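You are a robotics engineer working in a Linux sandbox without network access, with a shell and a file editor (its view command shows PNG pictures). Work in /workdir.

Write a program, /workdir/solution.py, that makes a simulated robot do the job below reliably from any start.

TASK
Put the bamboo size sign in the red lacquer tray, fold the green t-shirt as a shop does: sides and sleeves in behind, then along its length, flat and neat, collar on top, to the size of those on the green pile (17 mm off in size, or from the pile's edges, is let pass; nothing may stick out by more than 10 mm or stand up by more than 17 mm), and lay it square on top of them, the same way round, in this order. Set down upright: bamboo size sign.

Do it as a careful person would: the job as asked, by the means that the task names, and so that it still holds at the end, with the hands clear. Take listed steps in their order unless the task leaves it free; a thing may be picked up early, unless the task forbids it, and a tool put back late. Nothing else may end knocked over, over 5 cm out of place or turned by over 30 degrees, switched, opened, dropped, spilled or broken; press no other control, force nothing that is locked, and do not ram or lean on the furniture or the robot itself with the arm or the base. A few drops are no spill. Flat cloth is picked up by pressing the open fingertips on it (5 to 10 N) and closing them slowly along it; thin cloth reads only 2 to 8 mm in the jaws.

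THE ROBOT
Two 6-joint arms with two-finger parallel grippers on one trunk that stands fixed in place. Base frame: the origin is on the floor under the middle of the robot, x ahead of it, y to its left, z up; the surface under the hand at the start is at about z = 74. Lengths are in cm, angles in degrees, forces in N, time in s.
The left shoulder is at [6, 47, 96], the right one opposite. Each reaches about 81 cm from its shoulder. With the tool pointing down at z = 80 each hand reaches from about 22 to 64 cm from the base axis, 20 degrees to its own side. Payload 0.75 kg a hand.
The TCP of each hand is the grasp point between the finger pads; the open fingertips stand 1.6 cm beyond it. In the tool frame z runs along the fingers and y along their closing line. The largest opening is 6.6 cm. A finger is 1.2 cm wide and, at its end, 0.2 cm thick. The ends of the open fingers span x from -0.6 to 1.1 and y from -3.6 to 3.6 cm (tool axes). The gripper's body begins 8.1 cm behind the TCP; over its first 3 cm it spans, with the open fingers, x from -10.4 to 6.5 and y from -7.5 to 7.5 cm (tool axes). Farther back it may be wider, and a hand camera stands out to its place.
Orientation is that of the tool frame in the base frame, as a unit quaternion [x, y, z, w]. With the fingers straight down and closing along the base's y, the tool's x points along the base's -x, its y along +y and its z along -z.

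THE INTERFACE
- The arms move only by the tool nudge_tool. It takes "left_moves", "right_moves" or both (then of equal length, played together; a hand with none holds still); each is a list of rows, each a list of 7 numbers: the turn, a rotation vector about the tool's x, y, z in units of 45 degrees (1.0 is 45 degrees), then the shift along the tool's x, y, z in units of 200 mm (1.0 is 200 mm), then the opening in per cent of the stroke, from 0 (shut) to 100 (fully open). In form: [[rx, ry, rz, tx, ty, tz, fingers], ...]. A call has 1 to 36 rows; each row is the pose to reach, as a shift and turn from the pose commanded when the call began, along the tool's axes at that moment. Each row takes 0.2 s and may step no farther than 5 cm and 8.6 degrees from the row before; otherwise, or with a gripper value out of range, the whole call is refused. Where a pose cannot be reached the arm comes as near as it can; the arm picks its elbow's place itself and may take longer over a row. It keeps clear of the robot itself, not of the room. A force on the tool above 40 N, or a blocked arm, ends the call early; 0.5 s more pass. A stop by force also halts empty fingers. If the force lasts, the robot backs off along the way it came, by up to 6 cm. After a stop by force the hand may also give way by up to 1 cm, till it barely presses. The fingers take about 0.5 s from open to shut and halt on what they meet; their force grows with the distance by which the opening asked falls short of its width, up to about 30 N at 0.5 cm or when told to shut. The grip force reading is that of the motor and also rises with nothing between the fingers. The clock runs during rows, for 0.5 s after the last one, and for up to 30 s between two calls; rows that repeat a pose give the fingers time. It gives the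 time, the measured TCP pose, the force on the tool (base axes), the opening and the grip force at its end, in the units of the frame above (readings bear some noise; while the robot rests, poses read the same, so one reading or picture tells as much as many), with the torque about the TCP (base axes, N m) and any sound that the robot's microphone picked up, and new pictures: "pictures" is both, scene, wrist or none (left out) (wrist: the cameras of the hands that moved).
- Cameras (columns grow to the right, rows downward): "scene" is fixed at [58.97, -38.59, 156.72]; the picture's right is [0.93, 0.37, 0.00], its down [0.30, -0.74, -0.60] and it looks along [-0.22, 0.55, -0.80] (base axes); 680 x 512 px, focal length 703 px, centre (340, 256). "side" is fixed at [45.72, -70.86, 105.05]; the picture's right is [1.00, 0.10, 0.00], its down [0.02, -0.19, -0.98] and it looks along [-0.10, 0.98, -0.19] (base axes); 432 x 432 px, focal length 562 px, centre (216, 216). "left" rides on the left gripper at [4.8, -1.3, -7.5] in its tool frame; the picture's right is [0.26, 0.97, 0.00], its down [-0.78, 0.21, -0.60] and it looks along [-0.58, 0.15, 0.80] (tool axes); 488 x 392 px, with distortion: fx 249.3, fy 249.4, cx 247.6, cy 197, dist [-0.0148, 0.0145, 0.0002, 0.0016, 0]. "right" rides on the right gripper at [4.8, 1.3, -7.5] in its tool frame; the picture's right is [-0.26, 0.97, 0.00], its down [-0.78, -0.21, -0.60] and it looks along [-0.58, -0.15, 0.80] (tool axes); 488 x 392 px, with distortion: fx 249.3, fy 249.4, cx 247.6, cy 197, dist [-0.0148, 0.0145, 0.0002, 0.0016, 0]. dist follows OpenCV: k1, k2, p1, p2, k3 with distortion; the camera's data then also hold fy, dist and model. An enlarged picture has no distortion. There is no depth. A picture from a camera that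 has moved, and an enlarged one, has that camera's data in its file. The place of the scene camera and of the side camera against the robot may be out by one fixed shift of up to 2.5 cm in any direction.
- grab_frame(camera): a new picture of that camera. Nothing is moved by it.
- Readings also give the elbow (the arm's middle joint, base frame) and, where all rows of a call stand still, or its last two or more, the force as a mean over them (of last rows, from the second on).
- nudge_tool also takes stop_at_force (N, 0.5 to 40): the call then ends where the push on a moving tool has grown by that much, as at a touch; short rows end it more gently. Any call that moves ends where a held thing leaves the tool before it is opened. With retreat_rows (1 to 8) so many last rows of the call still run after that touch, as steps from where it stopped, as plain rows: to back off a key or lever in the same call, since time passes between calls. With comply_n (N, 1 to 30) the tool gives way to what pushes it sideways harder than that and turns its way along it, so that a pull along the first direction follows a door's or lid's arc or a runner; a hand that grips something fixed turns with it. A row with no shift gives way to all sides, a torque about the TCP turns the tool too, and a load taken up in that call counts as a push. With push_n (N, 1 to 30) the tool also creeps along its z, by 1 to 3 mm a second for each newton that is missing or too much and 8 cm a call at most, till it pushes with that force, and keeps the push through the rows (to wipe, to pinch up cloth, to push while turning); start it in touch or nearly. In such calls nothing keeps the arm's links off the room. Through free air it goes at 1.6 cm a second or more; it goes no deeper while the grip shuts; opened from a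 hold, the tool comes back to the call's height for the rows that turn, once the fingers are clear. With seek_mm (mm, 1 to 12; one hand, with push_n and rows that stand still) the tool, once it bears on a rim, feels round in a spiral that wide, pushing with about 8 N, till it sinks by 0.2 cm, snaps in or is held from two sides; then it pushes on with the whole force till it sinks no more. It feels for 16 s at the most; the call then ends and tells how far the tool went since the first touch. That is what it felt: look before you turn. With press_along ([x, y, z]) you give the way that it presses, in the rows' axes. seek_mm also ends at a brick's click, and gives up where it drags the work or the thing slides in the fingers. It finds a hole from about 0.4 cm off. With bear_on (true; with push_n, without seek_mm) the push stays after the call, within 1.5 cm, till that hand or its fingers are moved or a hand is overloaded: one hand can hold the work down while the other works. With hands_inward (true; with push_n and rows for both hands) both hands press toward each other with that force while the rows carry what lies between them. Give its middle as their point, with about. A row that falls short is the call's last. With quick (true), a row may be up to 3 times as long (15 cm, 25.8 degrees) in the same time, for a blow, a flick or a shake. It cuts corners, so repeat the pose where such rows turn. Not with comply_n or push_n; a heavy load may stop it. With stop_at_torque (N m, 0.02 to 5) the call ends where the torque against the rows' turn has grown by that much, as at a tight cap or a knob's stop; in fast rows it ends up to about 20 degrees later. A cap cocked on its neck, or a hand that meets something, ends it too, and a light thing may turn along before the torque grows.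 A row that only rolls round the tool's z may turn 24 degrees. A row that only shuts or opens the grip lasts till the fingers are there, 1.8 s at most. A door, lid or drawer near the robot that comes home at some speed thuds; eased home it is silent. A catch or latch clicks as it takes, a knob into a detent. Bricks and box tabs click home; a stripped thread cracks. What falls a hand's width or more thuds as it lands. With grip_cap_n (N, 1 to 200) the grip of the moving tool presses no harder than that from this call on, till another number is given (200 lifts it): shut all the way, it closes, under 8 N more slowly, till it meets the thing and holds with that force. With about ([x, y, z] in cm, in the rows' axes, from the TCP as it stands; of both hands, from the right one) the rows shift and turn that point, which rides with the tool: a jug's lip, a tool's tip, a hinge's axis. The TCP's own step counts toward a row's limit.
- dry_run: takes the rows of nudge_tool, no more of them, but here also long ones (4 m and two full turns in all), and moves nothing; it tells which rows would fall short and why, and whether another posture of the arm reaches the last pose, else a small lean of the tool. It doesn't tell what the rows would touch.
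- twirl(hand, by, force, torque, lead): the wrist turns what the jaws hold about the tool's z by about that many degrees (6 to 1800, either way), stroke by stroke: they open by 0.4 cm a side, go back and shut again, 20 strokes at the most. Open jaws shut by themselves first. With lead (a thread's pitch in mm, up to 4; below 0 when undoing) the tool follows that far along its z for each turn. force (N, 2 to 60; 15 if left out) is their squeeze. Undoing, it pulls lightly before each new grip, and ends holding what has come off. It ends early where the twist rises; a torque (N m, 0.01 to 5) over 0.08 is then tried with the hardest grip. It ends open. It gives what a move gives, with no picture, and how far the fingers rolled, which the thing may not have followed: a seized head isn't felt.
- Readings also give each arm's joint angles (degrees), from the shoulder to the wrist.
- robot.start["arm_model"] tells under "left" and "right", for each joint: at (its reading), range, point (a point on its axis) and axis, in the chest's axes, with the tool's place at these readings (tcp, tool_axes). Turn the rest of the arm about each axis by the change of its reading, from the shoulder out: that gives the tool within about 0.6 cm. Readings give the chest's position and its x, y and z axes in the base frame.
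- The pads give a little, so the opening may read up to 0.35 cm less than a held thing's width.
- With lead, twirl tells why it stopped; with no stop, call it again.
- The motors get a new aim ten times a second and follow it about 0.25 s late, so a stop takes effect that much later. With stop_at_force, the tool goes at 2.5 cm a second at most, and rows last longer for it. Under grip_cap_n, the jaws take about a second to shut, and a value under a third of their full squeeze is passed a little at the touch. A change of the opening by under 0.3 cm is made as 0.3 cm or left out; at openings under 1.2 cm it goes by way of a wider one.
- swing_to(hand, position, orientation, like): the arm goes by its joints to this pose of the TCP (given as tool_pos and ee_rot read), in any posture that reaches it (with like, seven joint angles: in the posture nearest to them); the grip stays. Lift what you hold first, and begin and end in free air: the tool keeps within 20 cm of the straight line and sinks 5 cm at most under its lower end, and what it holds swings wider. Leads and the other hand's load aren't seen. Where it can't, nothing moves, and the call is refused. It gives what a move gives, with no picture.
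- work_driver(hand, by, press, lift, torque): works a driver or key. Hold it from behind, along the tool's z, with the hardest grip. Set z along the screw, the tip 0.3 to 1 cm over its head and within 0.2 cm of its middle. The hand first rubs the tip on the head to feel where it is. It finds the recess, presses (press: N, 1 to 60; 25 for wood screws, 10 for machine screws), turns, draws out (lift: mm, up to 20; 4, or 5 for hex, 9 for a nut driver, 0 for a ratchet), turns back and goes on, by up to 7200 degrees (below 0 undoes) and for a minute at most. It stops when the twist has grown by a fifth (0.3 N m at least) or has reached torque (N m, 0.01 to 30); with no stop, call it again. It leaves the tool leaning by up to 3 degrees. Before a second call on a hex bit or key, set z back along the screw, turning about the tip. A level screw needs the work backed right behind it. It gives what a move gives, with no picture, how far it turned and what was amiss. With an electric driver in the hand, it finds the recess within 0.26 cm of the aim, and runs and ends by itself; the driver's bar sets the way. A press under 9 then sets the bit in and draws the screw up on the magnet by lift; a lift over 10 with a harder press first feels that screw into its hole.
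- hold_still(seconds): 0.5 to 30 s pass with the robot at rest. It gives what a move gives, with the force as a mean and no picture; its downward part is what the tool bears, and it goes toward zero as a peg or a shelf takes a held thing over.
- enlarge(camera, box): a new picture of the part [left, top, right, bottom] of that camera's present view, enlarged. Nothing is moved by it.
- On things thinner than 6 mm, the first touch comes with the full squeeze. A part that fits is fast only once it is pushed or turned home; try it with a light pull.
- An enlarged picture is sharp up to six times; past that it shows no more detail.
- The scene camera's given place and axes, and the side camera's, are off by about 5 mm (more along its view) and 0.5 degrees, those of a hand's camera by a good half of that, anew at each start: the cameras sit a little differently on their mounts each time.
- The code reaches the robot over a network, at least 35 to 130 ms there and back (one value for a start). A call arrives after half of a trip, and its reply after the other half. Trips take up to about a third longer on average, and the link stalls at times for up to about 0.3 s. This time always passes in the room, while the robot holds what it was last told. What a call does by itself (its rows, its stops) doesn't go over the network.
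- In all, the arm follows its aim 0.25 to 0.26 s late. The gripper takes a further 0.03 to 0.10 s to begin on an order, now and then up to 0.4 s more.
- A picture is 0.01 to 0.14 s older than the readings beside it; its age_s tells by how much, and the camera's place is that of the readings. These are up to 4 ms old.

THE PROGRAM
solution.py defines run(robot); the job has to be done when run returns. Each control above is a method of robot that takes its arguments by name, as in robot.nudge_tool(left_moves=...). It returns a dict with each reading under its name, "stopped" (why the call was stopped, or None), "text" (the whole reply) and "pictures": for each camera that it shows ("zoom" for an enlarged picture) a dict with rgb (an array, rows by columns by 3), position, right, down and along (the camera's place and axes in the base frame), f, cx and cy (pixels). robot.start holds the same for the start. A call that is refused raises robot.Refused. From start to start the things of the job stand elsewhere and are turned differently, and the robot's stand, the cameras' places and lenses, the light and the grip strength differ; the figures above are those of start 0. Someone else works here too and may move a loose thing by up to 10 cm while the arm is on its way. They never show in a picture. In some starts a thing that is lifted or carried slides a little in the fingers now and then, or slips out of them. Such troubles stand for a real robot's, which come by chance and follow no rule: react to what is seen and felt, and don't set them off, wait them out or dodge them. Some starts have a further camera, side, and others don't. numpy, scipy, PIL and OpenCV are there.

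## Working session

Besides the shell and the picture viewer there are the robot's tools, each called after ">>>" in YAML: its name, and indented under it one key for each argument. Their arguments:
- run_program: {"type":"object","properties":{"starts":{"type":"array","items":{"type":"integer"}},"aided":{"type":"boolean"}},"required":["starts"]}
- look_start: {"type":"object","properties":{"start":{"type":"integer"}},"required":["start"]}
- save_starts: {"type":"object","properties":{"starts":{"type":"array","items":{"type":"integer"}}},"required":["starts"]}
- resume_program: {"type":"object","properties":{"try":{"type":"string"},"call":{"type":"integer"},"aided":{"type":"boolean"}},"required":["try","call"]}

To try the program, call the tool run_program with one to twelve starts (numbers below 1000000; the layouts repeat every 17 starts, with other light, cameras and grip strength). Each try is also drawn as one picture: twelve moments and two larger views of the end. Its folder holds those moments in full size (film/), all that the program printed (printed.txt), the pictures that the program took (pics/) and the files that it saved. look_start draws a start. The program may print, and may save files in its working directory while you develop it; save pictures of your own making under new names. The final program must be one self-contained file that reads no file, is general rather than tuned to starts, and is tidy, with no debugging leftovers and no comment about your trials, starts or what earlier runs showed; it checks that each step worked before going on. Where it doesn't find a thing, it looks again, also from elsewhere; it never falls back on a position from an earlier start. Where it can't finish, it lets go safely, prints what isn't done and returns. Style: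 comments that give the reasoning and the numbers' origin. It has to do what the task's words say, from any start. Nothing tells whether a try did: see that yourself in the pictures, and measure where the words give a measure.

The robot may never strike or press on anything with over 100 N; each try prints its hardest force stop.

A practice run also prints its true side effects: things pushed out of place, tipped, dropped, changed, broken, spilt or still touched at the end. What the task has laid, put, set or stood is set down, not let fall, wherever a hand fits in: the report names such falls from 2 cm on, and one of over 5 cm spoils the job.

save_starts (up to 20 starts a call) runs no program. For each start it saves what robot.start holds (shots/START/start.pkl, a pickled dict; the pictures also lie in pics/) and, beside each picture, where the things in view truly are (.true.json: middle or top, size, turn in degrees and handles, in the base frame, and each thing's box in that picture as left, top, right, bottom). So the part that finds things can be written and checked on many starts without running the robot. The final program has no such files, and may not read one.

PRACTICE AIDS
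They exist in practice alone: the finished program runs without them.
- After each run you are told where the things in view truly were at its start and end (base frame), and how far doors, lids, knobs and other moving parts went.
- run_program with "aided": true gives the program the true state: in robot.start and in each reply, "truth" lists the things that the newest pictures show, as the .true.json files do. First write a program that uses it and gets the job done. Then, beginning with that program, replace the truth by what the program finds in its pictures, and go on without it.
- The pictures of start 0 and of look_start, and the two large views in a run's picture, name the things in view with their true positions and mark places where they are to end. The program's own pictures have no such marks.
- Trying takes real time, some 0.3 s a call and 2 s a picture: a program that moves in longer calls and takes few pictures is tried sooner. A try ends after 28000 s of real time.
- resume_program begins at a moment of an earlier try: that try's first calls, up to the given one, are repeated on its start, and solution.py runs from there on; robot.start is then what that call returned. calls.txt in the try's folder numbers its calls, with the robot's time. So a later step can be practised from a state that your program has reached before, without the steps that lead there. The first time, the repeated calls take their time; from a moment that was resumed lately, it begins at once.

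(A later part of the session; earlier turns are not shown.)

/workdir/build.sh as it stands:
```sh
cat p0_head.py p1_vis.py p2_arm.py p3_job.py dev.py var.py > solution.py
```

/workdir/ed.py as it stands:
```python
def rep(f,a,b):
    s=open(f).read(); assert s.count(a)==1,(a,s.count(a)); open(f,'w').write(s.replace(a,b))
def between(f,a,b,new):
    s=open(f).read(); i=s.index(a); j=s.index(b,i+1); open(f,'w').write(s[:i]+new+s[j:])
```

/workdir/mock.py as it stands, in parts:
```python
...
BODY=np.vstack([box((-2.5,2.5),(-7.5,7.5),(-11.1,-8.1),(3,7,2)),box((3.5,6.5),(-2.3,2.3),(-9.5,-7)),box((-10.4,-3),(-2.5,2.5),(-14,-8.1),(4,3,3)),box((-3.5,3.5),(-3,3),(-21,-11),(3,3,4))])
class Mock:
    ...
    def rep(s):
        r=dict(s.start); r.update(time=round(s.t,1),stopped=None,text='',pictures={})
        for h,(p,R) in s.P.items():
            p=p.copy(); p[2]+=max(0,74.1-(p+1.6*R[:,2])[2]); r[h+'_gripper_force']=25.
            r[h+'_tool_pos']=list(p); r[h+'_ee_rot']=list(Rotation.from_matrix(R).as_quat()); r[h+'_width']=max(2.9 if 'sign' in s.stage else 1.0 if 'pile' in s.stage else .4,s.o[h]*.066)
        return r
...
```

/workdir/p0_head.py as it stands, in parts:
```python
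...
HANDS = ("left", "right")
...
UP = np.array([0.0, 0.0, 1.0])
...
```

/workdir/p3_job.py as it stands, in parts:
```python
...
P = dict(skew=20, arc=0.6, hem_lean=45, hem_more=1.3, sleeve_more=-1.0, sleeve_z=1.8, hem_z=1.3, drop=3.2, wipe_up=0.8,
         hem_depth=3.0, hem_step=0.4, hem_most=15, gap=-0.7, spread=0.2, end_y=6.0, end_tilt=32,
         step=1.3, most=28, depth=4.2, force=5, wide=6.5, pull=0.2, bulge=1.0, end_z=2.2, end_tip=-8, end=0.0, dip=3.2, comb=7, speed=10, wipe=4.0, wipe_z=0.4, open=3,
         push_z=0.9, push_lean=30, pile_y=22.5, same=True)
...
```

```bash
cd /workdir && cat p1_vis.py; cat mock.py
```

```text
# ---------------------------------------------------------------- seeing

def mirrored(half):
    """A closed anticlockwise outline from its left half, listed from the hem to the neck."""
    return [(a, -b) for a, b in half] + half[-2::-1]


def rectangle(length, width):
    return mirrored([(-length / 2, 0), (-length / 2, width / 2), (length / 2, width / 2), (length / 2, 0)])


# Measured outlines. The shirt's is (along, across) from the middle of its hem: hem
# corner, armpit, both ends of the cuff, shoulder seam, collar.
SHIRT = mirrored([(0, 0), (0, 16.55), (26.4, 16.55), (24.8, 20.7), (33.7, 26.0), (34.85, 25.1),
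                  (40.4, 15.6), (44.25, 6.5), (45.3, 5.35), (44.35, 3.2), (43.8, 0)])
# A shirt of the pile, from its middle, with its collar ahead; it is 22.9 x 18.9 x 2.1 overall.
FOLDED = [(-11.05, 0), (-10.6, -8.2), (-7.7, -9.0), (-1.4, -9.2), (8.6, -8.9), (9.6, -5.7), (10.8, -5.0),
          (9.7, -2.7), (9.3, 0), (9.7, 2.7), (10.9, 5.1), (9.9, 5.9), (8.6, 8.8), (5.5, 9.3), (-1.4, 9.25),
          (-5.9, 8.7), (-8.9, 8.55), (-10.5, 7.7), (-11.05, 0)]
FOLDED_LENGTH, FOLDED_WIDTH = 22.9, 18.9
PILE_TOP = TABLE + 4.2
SIGN_LENGTH, SIGN_THICKNESS, SIGN_HEIGHT = 9.0, 3.0, 5.5
TRAY_LENGTH, TRAY_WIDTH, TRAY_RIM, TRAY_FLOOR = 15.6, 10.0, 1.3, 0.5


class Shape:
    """An upright prism of one colour: outline points with outward normals, heights, a pose."""

    def __init__(self, colour, points, normals, levels, pose=(0, 0, 0)):
        self.colour, self.points, self.normals, self.levels = colour, points, normals, levels
        self.pose = vec(*pose)
        self.tree = cKDTree(points)

    @classmethod
    def polygon(cls, colour, corners, levels):
        points, normals = [], []
        for p, q in zip(np.array(corners), np.array(corners[1:])):
            length = np.linalg.norm(q - p)
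            steps = int(length / 0.15) + 1
            points += [p + (q - p) * (k + 0.5) / steps for k in range(steps)]
            normals += [vec(q[1] - p[1], p[0] - q[0]) / length] * steps
        return cls(colour, np.array(points), np.array(normals), levels)

    def part(self, wanted=lambda along, across: along < np.inf):
        """A copy, with only the stretch of the outline that is wanted."""
        keep = wanted(*self.points.T)
        return Shape(self.colour, self.points[keep], self.normals[keep], self.levels, self.pose)

    @property
    def yaw(self):
        return self.pose[2]

    def point(self, along=0.0, across=0.0, z=TABLE):
        return at(self.pose, z) + along * heading(self.yaw) + across * heading(self.yaw + 90)

    def local(self, points):
        return (points[..., :2] - self.pose[:2]) @ self.axes()

    def axes(self):
        c, s, _ = heading(self.yaw)
        return np.array([[c, -s], [s, c]])

    def graze(self, origin, rays):
        """How far each ray passes outside the prism (0 on its silhouette), where, the normal
        there, and how far that place lies beside the nearest stretch of the outline."""
        reach = (np.array(self.levels)[:, None] - origin[2]) / rays[:, 2]
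        hits = origin + reach[..., None] * rays
        local = self.local(hits)
        distance, nearest = self.tree.query(local)
        normals = self.normals[nearest]
        outward = ((local - self.points[nearest]) * normals).sum(-1)
        best = np.argmin(np.copysign(distance, outward), 0), np.arange(len(rays))
        beside = np.sqrt(np.maximum(distance[best] ** 2 - outward[best] ** 2, 0))
        return outward[best], hits[best], normals[best] @ self.axes().T, beside


def table_colour(picture):
    """The grey of the table and wall in this camera, which gives its colour cast and brightness."""
    rgb = picture["rgb"][::4, ::4].reshape(-1, 3).astype(np.float32)
    grey = rgb[np.ptp(rgb, axis=1) < 0.18 * rgb.max(1)]
    return np.median(grey[grey[:, 1] > 0.65 * np.percentile(grey[:, 1], 90)], 0)


class View:
    """A picture sorted into colours, with its camera.

    `error` is how far the camera truly lies from where it is read: a shift, and a turn about
    `pivot`. It is expected within `spread` (cm, degrees) of the value first given.
    """

    def __init__(self, picture, grey, pivot, spread, error=None):
        self.picture, self.pivot = picture, pivot
        self.spread = np.repeat(spread, 3)
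        self.expected = np.zeros(6) if error is None else error
        self.error = self.expected.copy()
        self.lens = np.array([[picture["f"], 0, picture["cx"] - 0.5],
                              [0, picture.get("fy", picture["f"]), picture["cy"] - 0.5], [0, 0, 1]])
        self.distortion = np.array(picture.get("dist", np.zeros(5)), float)
        r, g, b = cv2.split(cv2.GaussianBlur(picture["rgb"].astype(np.float32), (0, 0), 0.9) / grey)
        # Each threshold lies about halfway between the thing and the table. Of the warm
        # colours, the lacquer has a hue of 0.06, the tea towel 0.14 and the bamboo 0.6.
        warm = (r - b) / (r + 0.06) - 0.27
        hue = (g - b) / np.maximum(r - b, 0.02)
        self.strength = {"green": (g - np.maximum(r, (r + b) / 2)) / (g + 0.06) - 0.11,
                         "red": warm, "wood": warm}
        self.masks = {"green": self.cleaned(self.strength["green"] > 0),
                      "red": self.cleaned((warm > 0) & (cv2.medianBlur(hue, 5) < 0.11)),
                      "wood": self.cleaned((warm > 0) & (hue > 0.42))}
        self.white = (np.minimum(r, b) > 0.9) & (self.strength["green"] < 0)
        # The robot is black, and hides what is behind it.
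        dark = (np.maximum(r, g) < 0.48) & ~self.masks["green"] & ~self.masks["red"] & ~self.masks["wood"]
        dark = cv2.morphologyEx(dark.astype(np.uint8), cv2.MORPH_OPEN, np.ones((5, 5)))
        self.hidden = cv2.dilate(dark, np.ones((9, 9))) > 0
        self.hidden[:3] = self.hidden[-3:] = self.hidden[:, :3] = self.hidden[:, -3:] = True
        self.traced = {}

    @staticmethod
    def cleaned(mask):
        """The mask without specks and holes (the print, the label)."""
        mask = cv2.morphologyEx(mask.astype(np.uint8), cv2.MORPH_OPEN, np.ones((3, 3)))
        contours = cv2.findContours(mask, cv2.RETR_EXTERNAL, cv2.CHAIN_APPROX_NONE)[0]
        large = [c for c in contours if cv2.contourArea(c) > 120]
        return cv2.drawContours(np.zeros_like(mask), large, -1, 1, -1) > 0

    def camera(self):
        """The camera's corrected place, and its axes as columns."""
        turn = cv2.Rodrigues(np.radians(self.error[3:]))[0]
        axes = np.column_stack([self.picture[k] for k in ("right", "down", "along")])
        return self.pivot + self.error[:3] + turn @ (self.picture["position"] - self.pivot), turn @ axes

    def unproject(self, pixels):
        """Rays through pixels, in the camera's axes."""
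        if not len(pixels):
            return np.zeros((0, 3))
        flat = cv2.undistortPoints(np.array(pixels, float)[:, None], self.lens, self.distortion)[:, 0]
        return np.column_stack([flat, np.ones(len(flat))])

    def trace(self, colour):
        """Rays through the unhidden edge of a colour, and through the pixels just outside it."""
        if colour not in self.traced:
            mask = self.masks[colour].astype(np.uint8)
            edge, outside = [np.zeros((0, 2))], [np.zeros((0, 2))]
            for contour in cv2.findContours(mask, cv2.RETR_EXTERNAL, cv2.CHAIN_APPROX_NONE)[0]:
                p = contour[:, 0]
                out = (np.roll(p, -4, 0) - np.roll(p, 4, 0))[:, ::-1] * vec(-1, 1)
                out /= np.maximum(np.linalg.norm(out, axis=1, keepdims=True), 1e-6)
                keep = ~self.hidden[p[:, 1], p[:, 0]] & (np.arange(len(p)) % 2 == 0)
                p, out = p[keep], out[keep]
                q = np.rint(p + out).astype(int)
                here, there = (self.strength[colour][s[:, 1], s[:, 0]] for s in (p, q))
                p = p + (q - p) * np.clip(here / np.maximum(here - there, 1e-3), 0, 1)[:, None]
                edge.append(p)
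                outside.append(p + out)
            edge, outside = self.unproject(np.vstack(edge)), self.unproject(np.vstack(outside))
            falling = edge @ self.camera()[1][2] < -0.3 * np.linalg.norm(edge, axis=1)
            self.traced[colour] = edge[falling], outside[falling]
        return self.traced[colour]

    def on_plane(self, rays, z):
        origin, axes = self.camera()
        rays = rays @ axes.T
        return origin[:2] + rays[:, :2] * ((z - origin[2]) / rays[:, 2])[:, None]

    def evidence(self, colour, points):
        """For each point: 1 if it shows the colour, -1 if another, 0 if it isn't seen."""
        origin, axes = self.camera()
        seen = (points - origin) @ axes @ self.lens.T
        depth = np.maximum(seen[..., 2], 1e-3)
        rows, columns = self.hidden.shape
        u = np.clip(np.rint(seen[..., 0] / depth), 0, columns - 1).astype(int)
        v = np.clip(np.rint(seen[..., 1] / depth), 0, rows - 1).astype(int)
        return np.where(self.hidden[v, u], 0, np.where(self.masks[colour][v, u], 1, -1))


def search(views, shape, yaws, step=0.5):
    """Set the shape to the place on the table that matches it best; return the match (1 at most)."""
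    x, y = np.meshgrid(np.arange(-15, 110, step), np.arange(-75, 95, step), indexing="ij")
    grid = np.stack([x, y, np.full_like(x, np.mean(shape.levels))], -1)
    votes = np.array([v.evidence(shape.colour, grid) for v in views])
    seen = (votes.sum(0) / np.maximum(np.abs(votes).sum(0), 1)).astype(np.float32)
    middle = (shape.points.min(0) + shape.points.max(0)) / 2
    border = round(2.5 / step)
    half = int(np.linalg.norm(shape.points - middle, axis=1).max() / step) + border
    best = -np.inf, None
    for yaw in yaws:
        shape.pose = vec(0, 0, yaw)
        outline = np.rint((shape.points - middle) @ shape.axes().T / step + half).astype(np.int32)
        inside = cv2.fillPoly(np.zeros((2 * half + 1,) * 2, np.float32), [outline[:, ::-1].copy()], 1)
        around = cv2.dilate(inside, np.ones((2 * border + 1,) * 2)) - inside
        match = cv2.matchTemplate(seen, (inside / inside.sum() - around / around.sum()) / 2, cv2.TM_CCORR)
        i, j = np.unravel_index(match.argmax(), match.shape)
        if match[i, j] > best[0]:
            best = match[i, j], vec(*(grid[i + half, j + half, :2] - shape.axes() @ middle), yaw)
    shape.pose = best[1]
    return best[0]


def adjust(views, free, fixed=(), scales=(3, 1.5, 0.8, 0.4, 0.2, 0.15), drift=(10, 10, 30)):
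    """Move the free shapes and the cameras till the silhouettes meet the edges in the pictures.

    Gauss-Newton steps with Cauchy weights of a shrinking scale (cm); `drift` is how far the
    shapes are expected to move. Returns the share of each shape's outline that edges confirm.
    """
    shapes = [*free, *fixed]
    first = [s.pose.copy() for s in free]
    spread = np.concatenate([v.spread for v in views] + [drift] * len(free))
    confirmed = {}
    for scale in np.repeat(scales, 3):
        offset = np.concatenate([v.error - v.expected for v in views] + [s.pose - p for s, p in zip(free, first)])
        matrix, slope = np.diag(spread ** -2.0), offset / spread ** 2
        confirmed = {s: [np.full((1, 2), 1e3)] for s in shapes}
        for i, view in enumerate(views):
            origin, axes = view.camera()
            for colour in {s.colour for s in shapes}:
                rays = view.trace(colour)[0] @ axes.T
                if not len(rays):
                    continue
                alike = [s for s in shapes if s.colour == colour]
                grazes = [s.graze(origin, rays) for s in alike]
                owner = np.argmin([np.copysign(np.hypot(g[0], g[3]), g[0]) for g in grazes], 0)
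                for k, (shape, (miss, hit, normal, beside)) in enumerate(zip(alike, grazes)):
                    use = (owner == k) & (beside < 0.4) & (np.abs(miss) < 3 * scale)
                    miss, hit, normal, ray = miss[use], hit[use], normal[use], rays[use]
                    push = np.column_stack([normal, -(normal * ray[:, :2]).sum(1) / ray[:, 2]])
                    jacobian = np.zeros((len(miss), len(spread)))
                    jacobian[:, 6 * i:6 * i + 3] = push
                    jacobian[:, 6 * i + 3:6 * i + 6] = np.radians(np.cross(hit - view.pivot, push))
                    if shape in free:
                        j = 6 * len(views) + 3 * free.index(shape)
                        arm = hit[:, :2] - shape.pose[:2]
                        jacobian[:, j:j + 2] = -normal
                        jacobian[:, j + 2] = np.radians(arm[:, 1] * normal[:, 0] - arm[:, 0] * normal[:, 1])
                    # Neighbouring edge points err together, so each counts as if 0.4 cm uncertain.
                    weight = 1 / (1 + (miss / scale) ** 2) / (0.4 ** 2 + (3 * scale) ** 2) / (push ** 2).sum(1)
                    matrix += jacobian.T @ (jacobian * weight[:, None])
                    slope += jacobian.T @ (weight * miss)
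                    confirmed[shape].append(shape.local(hit))
        step = -np.linalg.solve(matrix, slope)
        for i, view in enumerate(views):
            view.error += step[6 * i:6 * i + 6]
        for shape, change in zip(free, step[6 * len(views):].reshape(-1, 3)):
            shape.pose += change
    return [np.mean(cKDTree(np.vstack(confirmed[s])).query(s.points)[0] < 0.7) for s in shapes]


def flat_shirt():
    return Shape.polygon("green", SHIRT, [TABLE + 0.25])


def folded_shirt(top):
    return Shape.polygon("green", FOLDED, [top - 1.6, top - 0.6])


def tray_shape():
    return Shape.polygon("red", rectangle(TRAY_LENGTH, TRAY_WIDTH), [TABLE, TABLE + TRAY_RIM])


def sign_shape(foot):
    return Shape.polygon("wood", rectangle(SIGN_LENGTH, SIGN_THICKNESS), foot + np.linspace(0, SIGN_HEIGHT, 12))


def cloth_outline(views, pile, low, high):
    """The edge of the cloth as it lies, without the pile. A camera sees an edge that faces it
    at the height `low`, and one that faces away at `high`."""
    points, normals = [], []
    for view in views:
        edge, outside = view.trace("green")
        origin, axes = view.camera()
        clear = np.ones(len(edge), bool)
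        for shirt in pile:
            miss, _, _, beside = shirt.graze(origin, edge @ axes.T)
            clear &= (miss > 0) & (np.hypot(miss, beside) > 1.5)
        edge, outside = edge[clear], outside[clear]
        foot = view.on_plane(edge, low)
        normal = view.on_plane(outside, low) - foot
        # Perspective keeps tangents, not normals, so the normal is found from the tangent.
        along = edge + np.cross(UP, outside - edge)
        tangent = view.on_plane(along, low) - foot
        normal -= tangent * ((normal * tangent).sum(1) / (tangent ** 2).sum(1).clip(1e-12))[:, None]
        normal /= np.linalg.norm(normal, axis=1, keepdims=True).clip(1e-9)
        facing = ((origin[:2] - foot) * normal).sum(1) > 0
        points.append(np.where(facing[:, None], foot, view.on_plane(edge, high)))
        normals.append(normal)
    if sum(map(len, points)) < 50:
        raise Failed("the t-shirt is not in sight")
    return Shape("green", np.vstack(points), np.vstack(normals), [low, high])


def lay_along(shape, outline, reach=8, swing=28):
    """Move the shape, by up to `reach` cm and `swing` degrees, to where it best follows the outline."""
    tree = cKDTree(np.hstack([outline.points, 2 * outline.normals]))
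    shifts = np.mgrid[-reach:reach + 1, -reach:reach + 1].reshape(2, -1).T
    middle = shape.points.mean(0)
    places, first = shape.point(*middle)[:2] + shifts, shape.yaw
    best = np.inf, None
    for twist in range(-swing, swing + 1, 4):
        shape.pose[2] = first + twist
        points = places[:, None] + (shape.points[::7] - middle) @ shape.axes().T
        normals = np.broadcast_to(2 * shape.normals[::7] @ shape.axes().T, points.shape)
        misses = tree.query(np.concatenate([points, normals], -1), distance_upper_bound=1.5)[0].clip(0, 1.5)
        # Of equal fits, the nearest is taken.
        costs = misses.mean(1) + 0.005 * np.hypot(*shifts.T) + 0.001 * abs(twist)
        if costs.min() < best[0]:
            best = costs.min(), vec(*(places[costs.argmin()] - shape.axes() @ middle), shape.yaw)
    shape.pose = best[1]


def side_of(outline, frame, facing, start, end):
    """The straight side of an outline whose normal is `facing` degrees from the frame's axis, as
    its distance from the frame's origin at both ends of the stretch from `start` to `end`.

    The stretch is counted along the frame's axis for a long side, and across it for an end."""
    out = heading(frame.yaw + facing)[:2]
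    position = frame.local(outline.points)[:, 0 if facing % 180 else 1]
    use = (outline.normals @ out > 0.75) & (position > start) & (position < end)
    if use.sum() < 5:
        raise Failed("an edge of the t-shirt is not where it should be")
    share = (position[use] - start) / (end - start) - 0.5
    distance = (outline.points[use] - frame.pose[:2]) @ out
    level, rise = np.median(distance), 0.0
    for scale in (1.5, 1, 0.6, 0.4, 0.4):
        weight = 1 / (1 + ((distance - level - rise * share) / scale) ** 2)
        basis = np.column_stack([np.ones_like(share), share])
        level, rise = np.linalg.solve(basis.T @ (basis * weight[:, None]) + np.diag([0, 0.05]),
                                      basis.T @ (weight * distance))
    return vec(level - rise / 2, level + rise / 2)


"""stand-in with drawn pictures: catches exceptions, refused rows, joint limits and near collisions before a slow real run"""
import os,sys,numpy as np,cv2,kin,itertools
from c2 import *
def box(x,y,z,n=(3,3,2)): return np.array(list(itertools.product(*[np.linspace(*r,k) for r,k in zip((x,y,z),n)])))
BODY=np.vstack([box((-2.5,2.5),(-7.5,7.5),(-11.1,-8.1),(3,7,2)),box((3.5,6.5),(-2.3,2.3),(-9.5,-7)),box((-10.4,-3),(-2.5,2.5),(-14,-8.1),(4,3,3)),box((-3.5,3.5),(-3,3),(-21,-11),(3,3,4))])
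class Mock:
    class Refused(Exception): pass
    def __init__(s,i):
        s.start=start(i); s.t=0; s.o={h:100 for h in HANDS}; s.T=true_shapes(truth(i)); s.stage=''; s.worst={}
        s.P={h:(np.array(s.start[h+'_tool_pos'],float),Rotation.from_quat(s.start[h+'_ee_rot']).as_matrix()) for h in HANDS}; s.P0=dict(s.P)
        s.J={h:kin.joints(h,*s.P[h]) for h in HANDS}; s.wall=round((s.T[1].pose[0]-33.3)/5)*5+72.5
        s.fing={h:cv2.morphologyEx((s.start['pictures'][h]['rgb'].max(2)<70).astype(np.uint8),cv2.MORPH_OPEN,np.ones((7,7)))>0 for h in HANDS}
        for h in HANDS: s.fing[h][:100]=0
    def rep(s):
        r=dict(s.start); r.update(time=round(s.t,1),stopped=None,text='',pictures={})
        for h,(p,R) in s.P.items():
            p=p.copy(); p[2]+=max(0,74.1-(p+1.6*R[:,2])[2]); r[h+'_gripper_force']=25.
            r[h+'_tool_pos']=list(p); r[h+'_ee_rot']=list(Rotation.from_matrix(R).as_quat()); r[h+'_width']=max(2.9 if 'sign' in s.stage else 1.0 if 'pile' in s.stage else .4,s.o[h]*.066)
        return r
    def low(s,k,v):
        k=(s.stage,k); s.worst[k]=min(s.worst.get(k,1e9),v)
        if os.environ.get('K')==' '.join(k) and v<2.5: print(k[1],round(v,1),*[((p+1.6*R[:,2]).round(1).tolist(),R[:,2].round(2).tolist()) for p,R in s.P.values()])
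    def check(s,hands):
        B={h:s.P[h][0]+BODY@s.P[h][1].T for h in HANDS}
        s.low('hands',cKDTree(B['left']).query(B['right'])[0].min()-1)
        for h in hands:
            p,R=s.P[h]; j=kin.joints(h,p,R); alt=j+[0,0,0,180,-2*j[4],180]
            C=[s.J[h]+wrap(x-s.J[h]) for x in (j,alt)]; j=min(C,key=lambda x:abs(x-s.J[h]).sum())
            os.environ.get('J')==s.stage+h[0] and print(j.round(),(p+1.6*R[:,2]).round(1),R[:,2].round(2)); s.low(h[0]+' jump',(45-abs(j-s.J[h]).max())/5); s.J[h]=j
            s.low(h[0]+' j4',(175-abs(j[3]))/4); s.low(h[0]+' j6',(175-abs(j[5]))/4); s.low(h[0]+' j5',min(126-j[4],j[4]+105)/2); s.low(h[0]+' sing',abs(j[4])/5)
            s.low(h[0]+' reach',G['spare_reach'](h,p+1.6*R[:,2],R)+1.2)
            b=B[h]; s.low(h[0]+' table',b[:,2].min()-74); s.low(h[0]+' wall',s.wall-b[:,0].max()); s.low(h[0]+' platform',np.maximum(b[:,0]-17.5,b[:,2]-83.3).min())
            for n,t,d,z in (('pile',s.T[1],(12,10.5),78.2),('sign',s.T[4],(4.5,1.5),s.T[4].levels[-1])):
                s.low(h[0]+' '+n,np.maximum((abs(t.local(b))-d).max(1),b[:,2]-z).min())
    def nudge_tool(s,left_moves=None,right_moves=None,quick=False,**kw):
        k=3 if quick else 1; M={h:m for h,m in (('left',left_moves),('right',right_moves)) if m is not None}; P0=dict(s.P)
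        n,=set(map(len,M.values())); assert 1<=n<=36
        for i in range(n):
            for h in M:
                m=np.array(M[h][i]); p0,R0=P0[h]; p=p0+R0@m[3:6]*20; R=R0@Rotation.from_rotvec(m[:3]*np.pi/4).as_matrix()
                assert np.linalg.norm(p-s.P[h][0])<=5*k and np.degrees(Rotation.from_matrix(R.T@s.P[h][1]).magnitude())<=8.6*k,'row too long'
                s.P[h]=(p,R); s.o[h]=m[6]
            s.check(M)
        if 'push_n' in kw and 'sign' not in s.stage:
            for h in M:
                p,R=s.P[h]; s.P[h]=(p+R[:,2]*(74.1-.11*kw['push_n']-(p+1.6*R[:,2])[2])/R[2,2],R)
        s.t+=.2*n+.6; return s.rep()
    def grab_frame(s,camera):
        pic=dict(s.start['pictures'][camera])
        if camera in HANDS:
            M=s.P[camera][1]@s.P0[camera][1].T; pic['position']=s.P[camera][0]+M@(pic['position']-s.P0[camera][0])
            for k in('right','down','along'): pic[k]=M@pic[k]
        im=np.full_like(pic['rgb'],160); A=np.column_stack([pic[k] for k in('right','down','along')])
        for t in (s.T[3],s.T[2],s.T[1],s.T[0],s.T[4]):
            for z in np.linspace(t.levels[0],t.levels[-1],12):
                d=(np.column_stack([t.points@t.axes().T+t.pose[:2],np.full(len(t.points),z)])-pic['position'])@A; d=d[d[:,2]>1]
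                if len(d)>2: cv2.fillPoly(im,[np.int32((d[:,:2]/d[:,2:]*pic['f']+[pic['cx']-.5,pic['cy']-.5])*8)],{'green':(75,130,90),'red':(130,50,45),'wood':(190,150,90)}[t.colour],shift=3)
        if camera in HANDS: im[s.fing[camera]]=35
        pic['rgb']=im; r=s.rep(); r['pictures']={camera:pic}; return r
    def hold_still(s,seconds): s.t+=seconds; return s.rep()
    def swing_to(s,hand,position,orientation,like=None): s.P[hand]=(np.array(position),Rotation.from_quat(orientation).as_matrix()); s.t+=1; return s.rep()
    def advance(s,job):
        T=s.T; pile=T[1]
        def cut(lo,hi,pose): T[0]=Shape.polygon('green',[p for k,p in enumerate([(a,np.clip(b,lo,hi)) for a,b in flat_shirt().points[::3]]) ] and dedupe([(a,np.clip(b,lo,hi)) for a,b in flat_shirt().points[::3]]),[74.4]); T[0].pose=vec(*pose)
        if s.moved<3: return
        if s.stage=='move_sign': T[4]=sign_shape(74.5); T[4].pose=T[3].pose
        if s.stage=='turn_shirt': T[0].pose=vec(job.middle,-30.5,88)
        if s.stage=='fold_first_side': cut(-9.4,30,(52.6,-29,91))
        if s.stage=='fold_second_side': cut(-9.4,9.4,(52.6,-29,91))
        if s.stage=='turn_strip': cut(-9.4,9.4,(54.4,-0.5,179))
        if s.stage=='fold_in_half': T[0]=folded_shirt(76.6); T[0].pose=job.shirt.pose+[.5,.5,2]
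        if s.stage in('fetch_pile','return_pile'): T[1].pose[:]=job.pile[0].pose; T[2].pose[:]=job.pile[1].pose
        if s.stage=='lay_on_pile': T[0]=folded_shirt(80.8); T[0].pose=pile.pose
def dedupe(P): return [p for p,q in zip(P,[(1e9,1e9)]+P) if np.hypot(p[0]-q[0],p[1]-q[1])>.01]
if __name__=='__main__':
  for i in map(int,sys.argv[2:]):
    G={}; exec(compile(open('solution.py').read(),'solution.py','exec'),G); G['startno']=lambda:i; G['STOP_AT']=None; m=Mock(i%17); m.moved=0
    if sys.argv[1]=='q': G['_log']=lambda *a: sys.exit(a[0][-700:]) if 'Traceback' in str(a[0]) else None
    st,lk,nt=G['stage'],G['Job'].look,m.nudge_tool
    def stage(job,name): m.stage=name; m.moved=0; st(job,name)
    def look(job,*a,**k): m.advance(job); return lk(job,*a,**k)
    def nudge(**k): m.moved+=1; return nt(**k)
    G['stage']=stage; G['Job'].look=look; m.nudge_tool=nudge
    G['run'](m); print(i,'sim time',round(m.t),{' '.join(k):round(float(v),1) for k,v in m.worst.items() if v<1.8})
```

```bash
cd /workdir && sh build.sh && K="lay_on_pile hands" python3 mock.py q 100 | head -60
```

```text
hands 1.3 ([44.7, 6.2, 73.5], [-0.22, -0.3, -0.93]) ([44.6, -4.8, 73.5], [-0.23, 0.39, -0.89])
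hands 1.3 ([44.1, 6.2, 73.5], [-0.27, -0.3, -0.91]) ([44.1, -4.8, 73.5], [-0.28, 0.38, -0.88])
hands 1.3 ([43.6, 6.2, 73.5], [-0.35, -0.3, -0.89]) ([43.5, -4.8, 73.5], [-0.36, 0.38, -0.85])
hands 1.8 ([43.0, 6.2, 73.4], [-0.42, -0.32, -0.85]) ([43.0, -4.8, 73.4], [-0.42, 0.4, -0.81])
hands 1.6 ([42.6, 6.2, 73.2], [-0.42, -0.32, -0.85]) ([42.5, -4.9, 73.2], [-0.44, 0.38, -0.81])
hands 1.3 ([42.1, 6.2, 72.9], [-0.44, -0.3, -0.84]) ([42.0, -4.9, 72.9], [-0.44, 0.38, -0.81])
hands 1.7 ([42.4, 6.4, 73.6], [-0.44, -0.3, -0.84]) ([42.4, -5.2, 73.6], [-0.44, 0.38, -0.81])
hands 2.2 ([42.5, 6.7, 75.0], [-0.4, -0.3, -0.86]) ([42.5, -5.5, 75.0], [-0.4, 0.38, -0.83])
hands -0.5 ([23.2, 26.2, 75.2], [-0.11, -0.3, -0.95]) ([23.8, 18.2, 75.2], [-0.15, 0.41, -0.9])
hands -0.5 ([23.2, 26.2, 76.7], [-0.11, -0.3, -0.95]) ([23.8, 18.2, 76.7], [-0.14, 0.44, -0.89])
hands -0.2 ([23.2, 26.2, 78.2], [-0.11, -0.3, -0.95]) ([23.8, 18.2, 78.2], [-0.14, 0.47, -0.87])
hands 0.2 ([23.2, 26.2, 79.7], [-0.11, -0.3, -0.95]) ([23.8, 18.2, 79.7], [-0.13, 0.5, -0.86])
100 sim time 161 {'fold_second_side l platform': 0.3, 'turn_strip l platform': 1.7, 'fold_in_half l table': 0.7, 'fold_in_half l platform': 1.2, 'fold_in_half l pile': 1.6, 'fold_in_half r table': 1.3, 'fold_in_half r platform': 1.1, 'fetch_pile l pile': 1.1, 'lay_on_pile hands': -0.5, 'lay_on_pile l platform': 1.4, 'lay_on_pile l pile': 0.3, 'lay_on_pile r reach': 0.6, 'lay_on_pile r platform': 0.5, 'return_pile l pile': 1.5}
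```

```bash
cd /workdir && K="lay_on_pile l pile" python3 mock.py q 112 | head -40; K="lay_on_pile r platform" python3 mock.py q 100 | head; K="lay_on_pile r reach" python3 mock.py q 100 | head -40
```

```text
l pile 0.9 ([44.7, 6.7, 73.5], [-0.22, -0.3, -0.93]) ([44.7, -4.2, 73.5], [-0.23, 0.39, -0.89])
l pile 0.7 ([44.1, 6.7, 73.5], [-0.27, -0.3, -0.91]) ([44.1, -4.2, 73.5], [-0.28, 0.38, -0.88])
l pile 0.3 ([43.6, 6.7, 73.5], [-0.35, -0.3, -0.89]) ([43.5, -4.3, 73.5], [-0.36, 0.38, -0.85])
l pile -0.3 ([43.0, 6.7, 73.4], [-0.44, -0.3, -0.84]) ([43.0, -4.3, 73.4], [-0.4, 0.42, -0.81])
l pile -0.5 ([42.6, 6.7, 73.2], [-0.44, -0.3, -0.84]) ([42.5, -4.3, 73.2], [-0.42, 0.4, -0.81])
l pile -0.8 ([42.1, 6.6, 72.9], [-0.44, -0.3, -0.84]) ([42.1, -4.3, 72.9], [-0.42, 0.4, -0.81])
l pile -0.1 ([42.4, 6.9, 73.6], [-0.44, -0.3, -0.84]) ([42.4, -4.6, 73.6], [-0.42, 0.4, -0.81])
l pile 1.6 ([42.5, 7.3, 75.0], [-0.4, -0.3, -0.86]) ([42.5, -5.2, 75.0], [-0.39, 0.4, -0.83])
112 sim time 161 {'fold_second_side l platform': 0.3, 'fold_in_half l table': 0.8, 'fold_in_half l platform': 1.2, 'fold_in_half l pile': -0.1, 'fold_in_half r table': 1.3, 'fold_in_half r platform': 1.1, 'fetch_pile l pile': 1.5, 'lay_on_pile hands': 0.2, 'lay_on_pile l sing': 1.7, 'lay_on_pile l pile': -0.8, 'lay_on_pile r reach': 0.3, 'lay_on_pile r table': 1.8, 'return_pile l pile': 1.6}
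r platform 0.5 ([23.2, 26.2, 75.2], [-0.11, -0.3, -0.95]) ([23.8, 18.2, 75.2], [-0.15, 0.41, -0.9])
r platform 1.7 ([23.2, 26.2, 76.7], [-0.11, -0.3, -0.95]) ([23.8, 18.2, 76.7], [-0.14, 0.44, -0.89])
100 sim time 161 {'fold_second_side l platform': 0.3, 'turn_strip l platform': 1.7, 'fold_in_half l table': 0.7, 'fold_in_half l platform': 1.2, 'fold_in_half l pile': 1.6, 'fold_in_half r table': 1.3, 'fold_in_half r platform': 1.1, 'fetch_pile l pile': 1.1, 'lay_on_pile hands': -0.5, 'lay_on_pile l platform': 1.4, 'lay_on_pile l pile': 0.3, 'lay_on_pile r reach': 0.6, 'lay_on_pile r platform': 0.5, 'return_pile l pile': 1.5}
r reach 0.6 ([23.2, 26.2, 75.2], [-0.11, -0.3, -0.95]) ([23.8, 18.2, 75.2], [-0.15, 0.41, -0.9])
r reach 1.5 ([23.2, 26.2, 76.7], [-0.11, -0.3, -0.95]) ([23.8, 18.2, 76.7], [-0.14, 0.44, -0.89])
r reach 2.4 ([23.2, 26.2, 78.2], [-0.11, -0.3, -0.95]) ([23.8, 18.2, 78.2], [-0.14, 0.47, -0.87])
100 sim time 161 {'fold_second_side l platform': 0.3, 'turn_strip l platform': 1.7, 'fold_in_half l table': 0.7, 'fold_in_half l platform': 1.2, 'fold_in_half l pile': 1.6, 'fold_in_half r table': 1.3, 'fold_in_half r platform': 1.1, 'fetch_pile l pile': 1.1, 'lay_on_pile hands': -0.5, 'lay_on_pile l platform': 1.4, 'lay_on_pile l pile': 0.3, 'lay_on_pile r reach': 0.6, 'lay_on_pile r platform': 0.5, 'return_pile l pile': 1.5}
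```

```bash
cd /workdir && python3 - <<'E'
from ed import rep
rep('mock.py',"p,R=s.P[h]; s.P[h]=(p+R[:,2]*(74.1-.11*kw['push_n']","p,R=s.P[h]; s.P[h]=(p+R[:,2]*((81 if s.stage=='lay_on_pile' and p[1]>12 else 74.1)-.11*kw['push_n']")
rep('mock.py',"B={h:s.P[h][0]+BODY@s.P[h][1].T for h in HANDS}","B={h:s.P[h][0]+BODY@s.P[h][1].T+UP*max(0,74-(s.P[h][0]+1.6*s.P[h][1][:,2])[2]) for h in HANDS}")
E
cat > var.py <<'E'
STOP_AT = None
VARIANTS = {100: dict(), 101: dict(wide=6.9, most=22), 102: dict(step=0.8, most=20, end_tip=15), 103: dict(step=1.9, most=32, hem_step=0.7), 104: dict(depth=3.4, hem_step=0.2, hem_most=4),
 105: dict(wide=6.0, wipe=2, open=4.5), 106: dict(wide=7.2, end_tip=15), 107: dict(force=9, hem_step=0.7, hem_most=18), 108: dict(wide=7.3, end_y=6.7), 109: dict(step=1.9, depth=3.4, dip=1.5),
 110: dict(pull=-0.4), 112: dict(pull=0.8, end_tip=15, wipe=3)}
E
sh build.sh; for i in 100 101 102 103 104 105 106 107 108 109 110 112; do python3 mock.py q $i & done; wait; K="turn_strip r wall" python3 mock.py q 110;  K="turn_shirt l platform" python3 mock.py q 110; K="fetch_pile l platform" python3 mock.py q 110
```

```text
109 sim time 161 {'fold_second_side l platform': 0.3, 'turn_strip l platform': 1.7, 'fold_in_half l table': 1.3, 'fold_in_half l platform': 1.2, 'fold_in_half l pile': 1.6, 'fold_in_half r table': 1.7, 'fold_in_half r platform': 1.0, 'fetch_pile l pile': 0.9, 'lay_on_pile hands': 1.6, 'lay_on_pile l jump': 1.3, 'lay_on_pile l pile': 1.1, 'return_pile l pile': 0.9}
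102 sim time 162 {'move_sign l wall': 1.3, 'fold_second_side l platform': 0.3, 'turn_strip l platform': 1.7, 'fold_in_half l table': 1.3, 'fold_in_half l platform': 1.2, 'fold_in_half l pile': 1.6, 'fold_in_half r table': 1.7, 'fold_in_half r platform': 1.0, 'fetch_pile l pile': 0.9, 'lay_on_pile hands': 1.5, 'lay_on_pile l sing': 1.5, 'lay_on_pile l pile': 1.0, 'lay_on_pile r j6': 1.6, 'lay_on_pile r platform': 1.6, 'return_pile l pile': 0.9}
104 sim time 162 {'fold_second_side l platform': 0.3, 'turn_strip l platform': 1.7, 'fold_in_half l platform': 1.2, 'fold_in_half r platform': 1.0, 'fetch_pile l pile': 0.9, 'lay_on_pile hands': 1.3, 'lay_on_pile l pile': 1.1, 'return_pile l pile': 0.9}
101 sim time 161 {'fold_second_side l platform': 0.3, 'turn_strip l platform': 1.8, 'fold_in_half l table': 1.3, 'fold_in_half l platform': 1.2, 'fold_in_half l pile': 0.1, 'fold_in_half r table': 1.7, 'fold_in_half r platform': 1.1, 'fetch_pile l pile': 0.9, 'lay_on_pile l pile': 0.8, 'lay_on_pile r reach': 1.3, 'return_pile l pile': 0.9}
100 sim time 161 {'fold_second_side l platform': 0.3, 'turn_strip l platform': 1.7, 'fold_in_half l table': 1.3, 'fold_in_half l platform': 1.2, 'fold_in_half l pile': 1.6, 'fold_in_half r table': 1.7, 'fold_in_half r platform': 1.1, 'fetch_pile l pile': 1.1, 'lay_on_pile hands': 1.3, 'lay_on_pile l pile': 0.7, 'return_pile l pile': 1.5}
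103 sim time 161 {'fold_second_side l platform': 0.3, 'turn_strip l platform': 1.7, 'fold_in_half l table': 1.0, 'fold_in_half l platform': 1.2, 'fold_in_half l pile': 1.6, 'fold_in_half r table': 1.5, 'fold_in_half r platform': 1.2, 'fetch_pile l pile': 0.9, 'lay_on_pile hands': 0.9, 'lay_on_pile l pile': 0.9, 'return_pile l pile': 1.6}
112 sim time 161 {'fold_second_side l platform': 0.3, 'fold_in_half l table': 1.3, 'fold_in_half l platform': 1.2, 'fold_in_half l pile': 0.3, 'fold_in_half r table': 1.7, 'fold_in_half r platform': 1.1, 'fetch_pile l pile': 1.5, 'lay_on_pile hands': 1.2, 'lay_on_pile l sing': 1.7, 'lay_on_pile l pile': 0.3, 'lay_on_pile r reach': 1.2, 'return_pile l pile': 1.6}
110 sim time 161 {'turn_shirt l platform': -0.7, 'turn_shirt r platform': 1.3, 'fold_second_side l platform': 0.3, 'fold_second_side r wall': 0.7, 'turn_strip l platform': 1.7, 'turn_strip r wall': -1.3, 'fold_in_half l table': 1.3, 'fold_in_half l wall': 1.3, 'fold_in_half l platform': 1.2, 'fold_in_half l pile': 1.8, 'fold_in_half r wall': 1.4, 'fold_in_half r platform': 1.2, 'fetch_pile l platform': -0.1, 'fetch_pile l pile': 0.9, 'lay_on_pile hands': 1.3, 'lay_on_pile l pile': 1.2, 'lay_on_pile r reach': 1.8, 'return_pile l pile': 0.9}
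108 sim time 161 {'fold_second_side l platform': 0.3, 'turn_strip l platform': 1.7, 'fold_in_half l table': 1.5, 'fold_in_half l platform': 1.2, 'fold_in_half l pile': 1.6, 'fold_in_half r platform': 0.9, 'fetch_pile l pile': 0.9, 'lay_on_pile l pile': 0.9, 'return_pile l pile': 0.9}
106 sim time 161 {'fold_second_side l platform': 0.3, 'turn_strip l platform': 1.7, 'fold_in_half l table': 1.3, 'fold_in_half l platform': 1.2, 'fold_in_half l pile': 1.6, 'fold_in_half r table': 1.7, 'fold_in_half r platform': 0.9, 'fetch_pile l pile': 0.9, 'lay_on_pile l sing': 1.5, 'lay_on_pile l pile': 1.2, 'lay_on_pile r j6': 0.7, 'lay_on_pile r platform': 1.6, 'return_pile l pile': 1.4}
105 sim time 161 {'fold_second_side l platform': 0.3, 'turn_strip l platform': 1.7, 'fold_in_half l table': 1.3, 'fold_in_half l platform': 1.2, 'fold_in_half l pile': 1.8, 'fold_in_half r table': 1.7, 'fold_in_half r platform': 1.0, 'fetch_pile l pile': 0.9, 'lay_on_pile hands': 0.2, 'lay_on_pile l pile': 0.8, 'return_pile l pile': 0.9}
107 sim time 162 {'fold_second_side l platform': 0.3, 'turn_strip l platform': 1.7, 'fold_in_half l table': 0.6, 'fold_in_half l platform': 1.2, 'fold_in_half l pile': 1.6, 'fold_in_half r table': 1.0, 'fold_in_half r platform': 1.1, 'fetch_pile l pile': 0.9, 'lay_on_pile hands': 0.9, 'lay_on_pile l pile': 0.8, 'return_pile l pile': 0.9}
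r wall 2.0 ([49.4, -1.5, 84.2], [0.23, -0.26, -0.94]) ([54.8, -25.5, 84.2], [0.0, 0.0, -1.0])
r wall 2.0 ([49.4, -1.5, 81.9], [0.23, -0.26, -0.94]) ([54.8, -25.5, 81.9], [0.0, 0.0, -1.0])
r wall 2.0 ([49.4, -1.5, 79.5], [0.23, -0.26, -0.94]) ([54.8, -25.5, 79.5], [0.0, 0.0, -1.0])
r wall 2.0 ([49.4, -1.5, 77.2], [0.23, -0.26, -0.94]) ([54.8, -25.5, 77.2], [0.0, 0.0, -1.0])
r wall 2.0 ([49.4, -1.5, 77.2], [0.23, -0.26, -0.94]) ([54.8, -25.5, 77.2], [0.0, 0.0, -1.0])
r wall 2.0 ([49.2, -1.4, 76.3], [0.23, -0.26, -0.94]) ([54.8, -25.5, 76.3], [0.0, 0.0, -1.0])
r wall 2.0 ([49.1, -1.3, 75.4], [0.23, -0.26, -0.94]) ([54.8, -25.5, 75.4], [0.0, 0.0, -1.0])
r wall 2.0 ([49.1, -1.3, 75.4], [0.23, -0.26, -0.94]) ([54.8, -25.5, 75.4], [0.0, 0.0, -1.0])
r wall 2.0 ([49.1, -1.3, 75.4], [0.23, -0.26, -0.94]) ([54.8, -25.5, 75.4], [0.0, 0.0, -1.0])
r wall 2.0 ([49.1, -1.3, 75.4], [0.23, -0.26, -0.94]) ([54.8, -25.5, 75.4], [0.0, 0.0, -1.0])
r wall 2.0 ([49.1, -1.3, 75.4], [0.23, -0.26, -0.94]) ([54.8, -25.5, 75.4], [0.0, 0.0, -1.0])
r wall 2.0 ([49.1, -1.3, 75.4], [0.23, -0.26, -0.94]) ([54.8, -25.5, 75.4], [0.0, 0.0, -1.0])
r wall 2.0 ([49.1, -1.3, 75.4], [0.23, -0.26, -0.94]) ([54.8, -25.5, 75.4], [0.0, 0.0, -1.0])
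r wall 1.2 ([48.4, -1.4, 73.8], [0.2, -0.23, -0.95]) ([55.6, -25.6, 73.8], [0.0, 0.0, -1.0])
r wall 0.5 ([47.3, -1.0, 73.8], [0.18, -0.21, -0.96]) ([56.3, -25.7, 73.8], [0.0, 0.0, -1.0])
r wall -0.1 ([46.4, -1.2, 73.8], [0.16, -0.18, -0.97]) ([57.0, -25.2, 73.8], [0.0, 0.0, -1.0])
r wall -0.6 ([45.4, -1.5, 73.8], [0.13, -0.16, -0.98]) ([57.6, -24.8, 73.8], [0.0, 0.0, -1.0])
r wall -0.9 ([44.5, -1.7, 73.8], [0.12, -0.15, -0.98]) ([58.1, -24.1, 73.8], [0.0, 0.0, -1.0])
r wall -1.3 ([43.6, -2.0, 73.8], [0.11, -0.14, -0.98]) ([58.7, -23.5, 73.8], [0.0, 0.0, -1.0])
r wall -1.2 ([42.8, -2.2, 73.8], [0.1, -0.14, -0.98]) ([59.1, -22.7, 73.8], [0.03, 0.01, -1.0])
r wall -1.0 ([41.9, -2.5, 73.8], [0.1, -0.14, -0.98]) ([59.6, -21.9, 73.8], [0.06, 0.03, -1.0])
r wall -0.7 ([41.1, -2.7, 73.8], [0.09, -0.13, -0.99]) ([59.9, -20.9, 73.8], [0.09, 0.04, -0.99])
r wall -0.4 ([40.3, -3.0, 73.8], [0.08, -0.11, -0.99]) ([60.3, -20.0, 73.8], [0.12, 0.06, -0.99])
r wall 0.2 ([39.5, -2.9, 73.8], [0.06, -0.09, -0.99]) ([60.5, -18.5, 73.8], [0.15, 0.08, -0.98])
r wall 0.7 ([38.7, -2.8, 73.8], [0.04, -0.06, -1.0]) ([60.7, -17.1, 73.8], [0.18, 0.1, -0.98])
r wall 1.1 ([38.4, -2.8, 73.8], [0.04, -0.06, -1.0]) ([61.3, -15.6, 73.8], [0.24, 0.14, -0.96])
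r wall 1.1 ([38.2, -2.7, 73.8], [0.04, -0.06, -1.0]) ([61.8, -14.0, 73.8], [0.29, 0.17, -0.94])
r wall 1.1 ([38.0, -2.7, 73.8], [0.04, -0.06, -1.0]) ([62.2, -12.4, 73.8], [0.33, 0.2, -0.92])
r wall 1.1 ([37.8, -2.6, 73.8], [0.04, -0.06, -1.0]) ([62.6, -10.8, 73.8], [0.37, 0.24, -0.9])
r wall 1.7 ([37.6, -2.6, 73.8], [0.03, -0.04, -1.0]) ([62.9, -9.1, 73.8], [0.43, 0.28, -0.86])
r wall 2.3 ([37.4, -2.6, 73.8], [0.02, -0.03, -1.0]) ([63.1, -7.5, 73.8], [0.48, 0.33, -0.81])
110 sim time 161 {'turn_shirt l platform': -0.7, 'turn_shirt r platform': 1.3, 'fold_second_side l platform': 0.3, 'fold_second_side r wall': 0.7, 'turn_strip l platform': 1.7, 'turn_strip r wall': -1.3, 'fold_in_half l table': 1.3, 'fold_in_half l wall': 1.3, 'fold_in_half l platform': 1.2, 'fold_in_half l pile': 1.8, 'fold_in_half r wall': 1.4, 'fold_in_half r platform': 1.2, 'fetch_pile l platform': -0.1, 'fetch_pile l pile': 0.9, 'lay_on_pile hands': 1.3, 'lay_on_pile l pile': 1.2, 'lay_on_pile r reach': 1.8, 'return_pile l pile': 0.9}
l platform 2.0 ([26.3, 8.3, 73.8], [0.0, -0.0, -1.0]) ([47.0, -25.7, 73.8], [0.0, 0.0, -1.0])
l platform 0.9 ([25.2, 7.7, 73.8], [0.0, -0.0, -1.0]) ([48.3, -24.9, 73.8], [0.0, 0.0, -1.0])
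l platform -0.1 ([24.3, 7.0, 73.8], [0.0, -0.0, -1.0]) ([49.4, -24.0, 73.8], [0.0, 0.0, -1.0])
l platform -0.7 ([23.4, 6.2, 73.8], [0.0, -0.0, -1.0]) ([50.5, -23.1, 73.8], [0.0, 0.0, -1.0])
l platform 2.1 ([23.4, 6.2, 76.8], [0.0, -0.0, -1.0]) ([50.5, -23.1, 76.8], [0.0, 0.0, -1.0])
110 sim time 161 {'turn_shirt l platform': -0.7, 'turn_shirt r platform': 1.3, 'fold_second_side l platform': 0.3, 'fold_second_side r wall': 0.7, 'turn_strip l platform': 1.7, 'turn_strip r wall': -1.3, 'fold_in_half l table': 1.3, 'fold_in_half l wall': 1.3, 'fold_in_half l platform': 1.2, 'fold_in_half l pile': 1.8, 'fold_in_half r wall': 1.4, 'fold_in_half r platform': 1.2, 'fetch_pile l platform': -0.1, 'fetch_pile l pile': 0.9, 'lay_on_pile hands': 1.3, 'lay_on_pile l pile': 1.2, 'lay_on_pile r reach': 1.8, 'return_pile l pile': 0.9}
l platform 1.8 ([24.8, 43.5, 77.9], [-0.0, -0.5, -0.87]) ([40.0, -37.0, 114.0], [-0.0, 0.0, -1.0])
l platform 1.8 ([24.8, 43.5, 77.9], [-0.0, -0.5, -0.87]) ([40.0, -37.0, 114.0], [-0.0, 0.0, -1.0])
l platform 0.8 ([24.9, 43.6, 76.9], [-0.0, -0.5, -0.87]) ([40.0, -37.0, 114.0], [-0.0, 0.0, -1.0])
l platform -0.1 ([24.9, 43.6, 75.9], [-0.0, -0.5, -0.87]) ([40.0, -37.0, 114.0], [-0.0, 0.0, -1.0])
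l platform -0.0 ([25.0, 43.6, 74.9], [-0.0, -0.5, -0.87]) ([40.0, -37.0, 114.0], [-0.0, 0.0, -1.0])
l platform -0.0 ([25.0, 42.6, 74.9], [-0.0, -0.5, -0.87]) ([40.0, -37.0, 114.0], [-0.0, 0.0, -1.0])
l platform -0.0 ([25.0, 41.6, 74.9], [-0.0, -0.5, -0.87]) ([40.0, -37.0, 114.0], [-0.0, 0.0, -1.0])
l platform 0.6 ([25.6, 40.4, 74.9], [-0.0, -0.5, -0.87]) ([40.0, -37.0, 114.0], [-0.0, 0.0, -1.0])
l platform 1.2 ([26.1, 39.1, 74.9], [-0.0, -0.5, -0.87]) ([40.0, -37.0, 114.0], [-0.0, 0.0, -1.0])
l platform 1.8 ([26.7, 37.9, 74.9], [-0.01, -0.5, -0.87]) ([40.0, -37.0, 114.0], [-0.0, 0.0, -1.0])
l platform 2.4 ([27.3, 36.6, 74.9], [-0.01, -0.5, -0.87]) ([40.0, -37.0, 114.0], [-0.0, 0.0, -1.0])
110 sim time 161 {'turn_shirt l platform': -0.7, 'turn_shirt r platform': 1.3, 'fold_second_side l platform': 0.3, 'fold_second_side r wall': 0.7, 'turn_strip l platform': 1.7, 'turn_strip r wall': -1.3, 'fold_in_half l table': 1.3, 'fold_in_half l wall': 1.3, 'fold_in_half l platform': 1.2, 'fold_in_half l pile': 1.8, 'fold_in_half r wall': 1.4, 'fold_in_half r platform': 1.2, 'fetch_pile l platform': -0.1, 'fetch_pile l pile': 0.9, 'lay_on_pile hands': 1.3, 'lay_on_pile l pile': 1.2, 'lay_on_pile r reach': 1.8, 'return_pile l pile': 0.9}
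```

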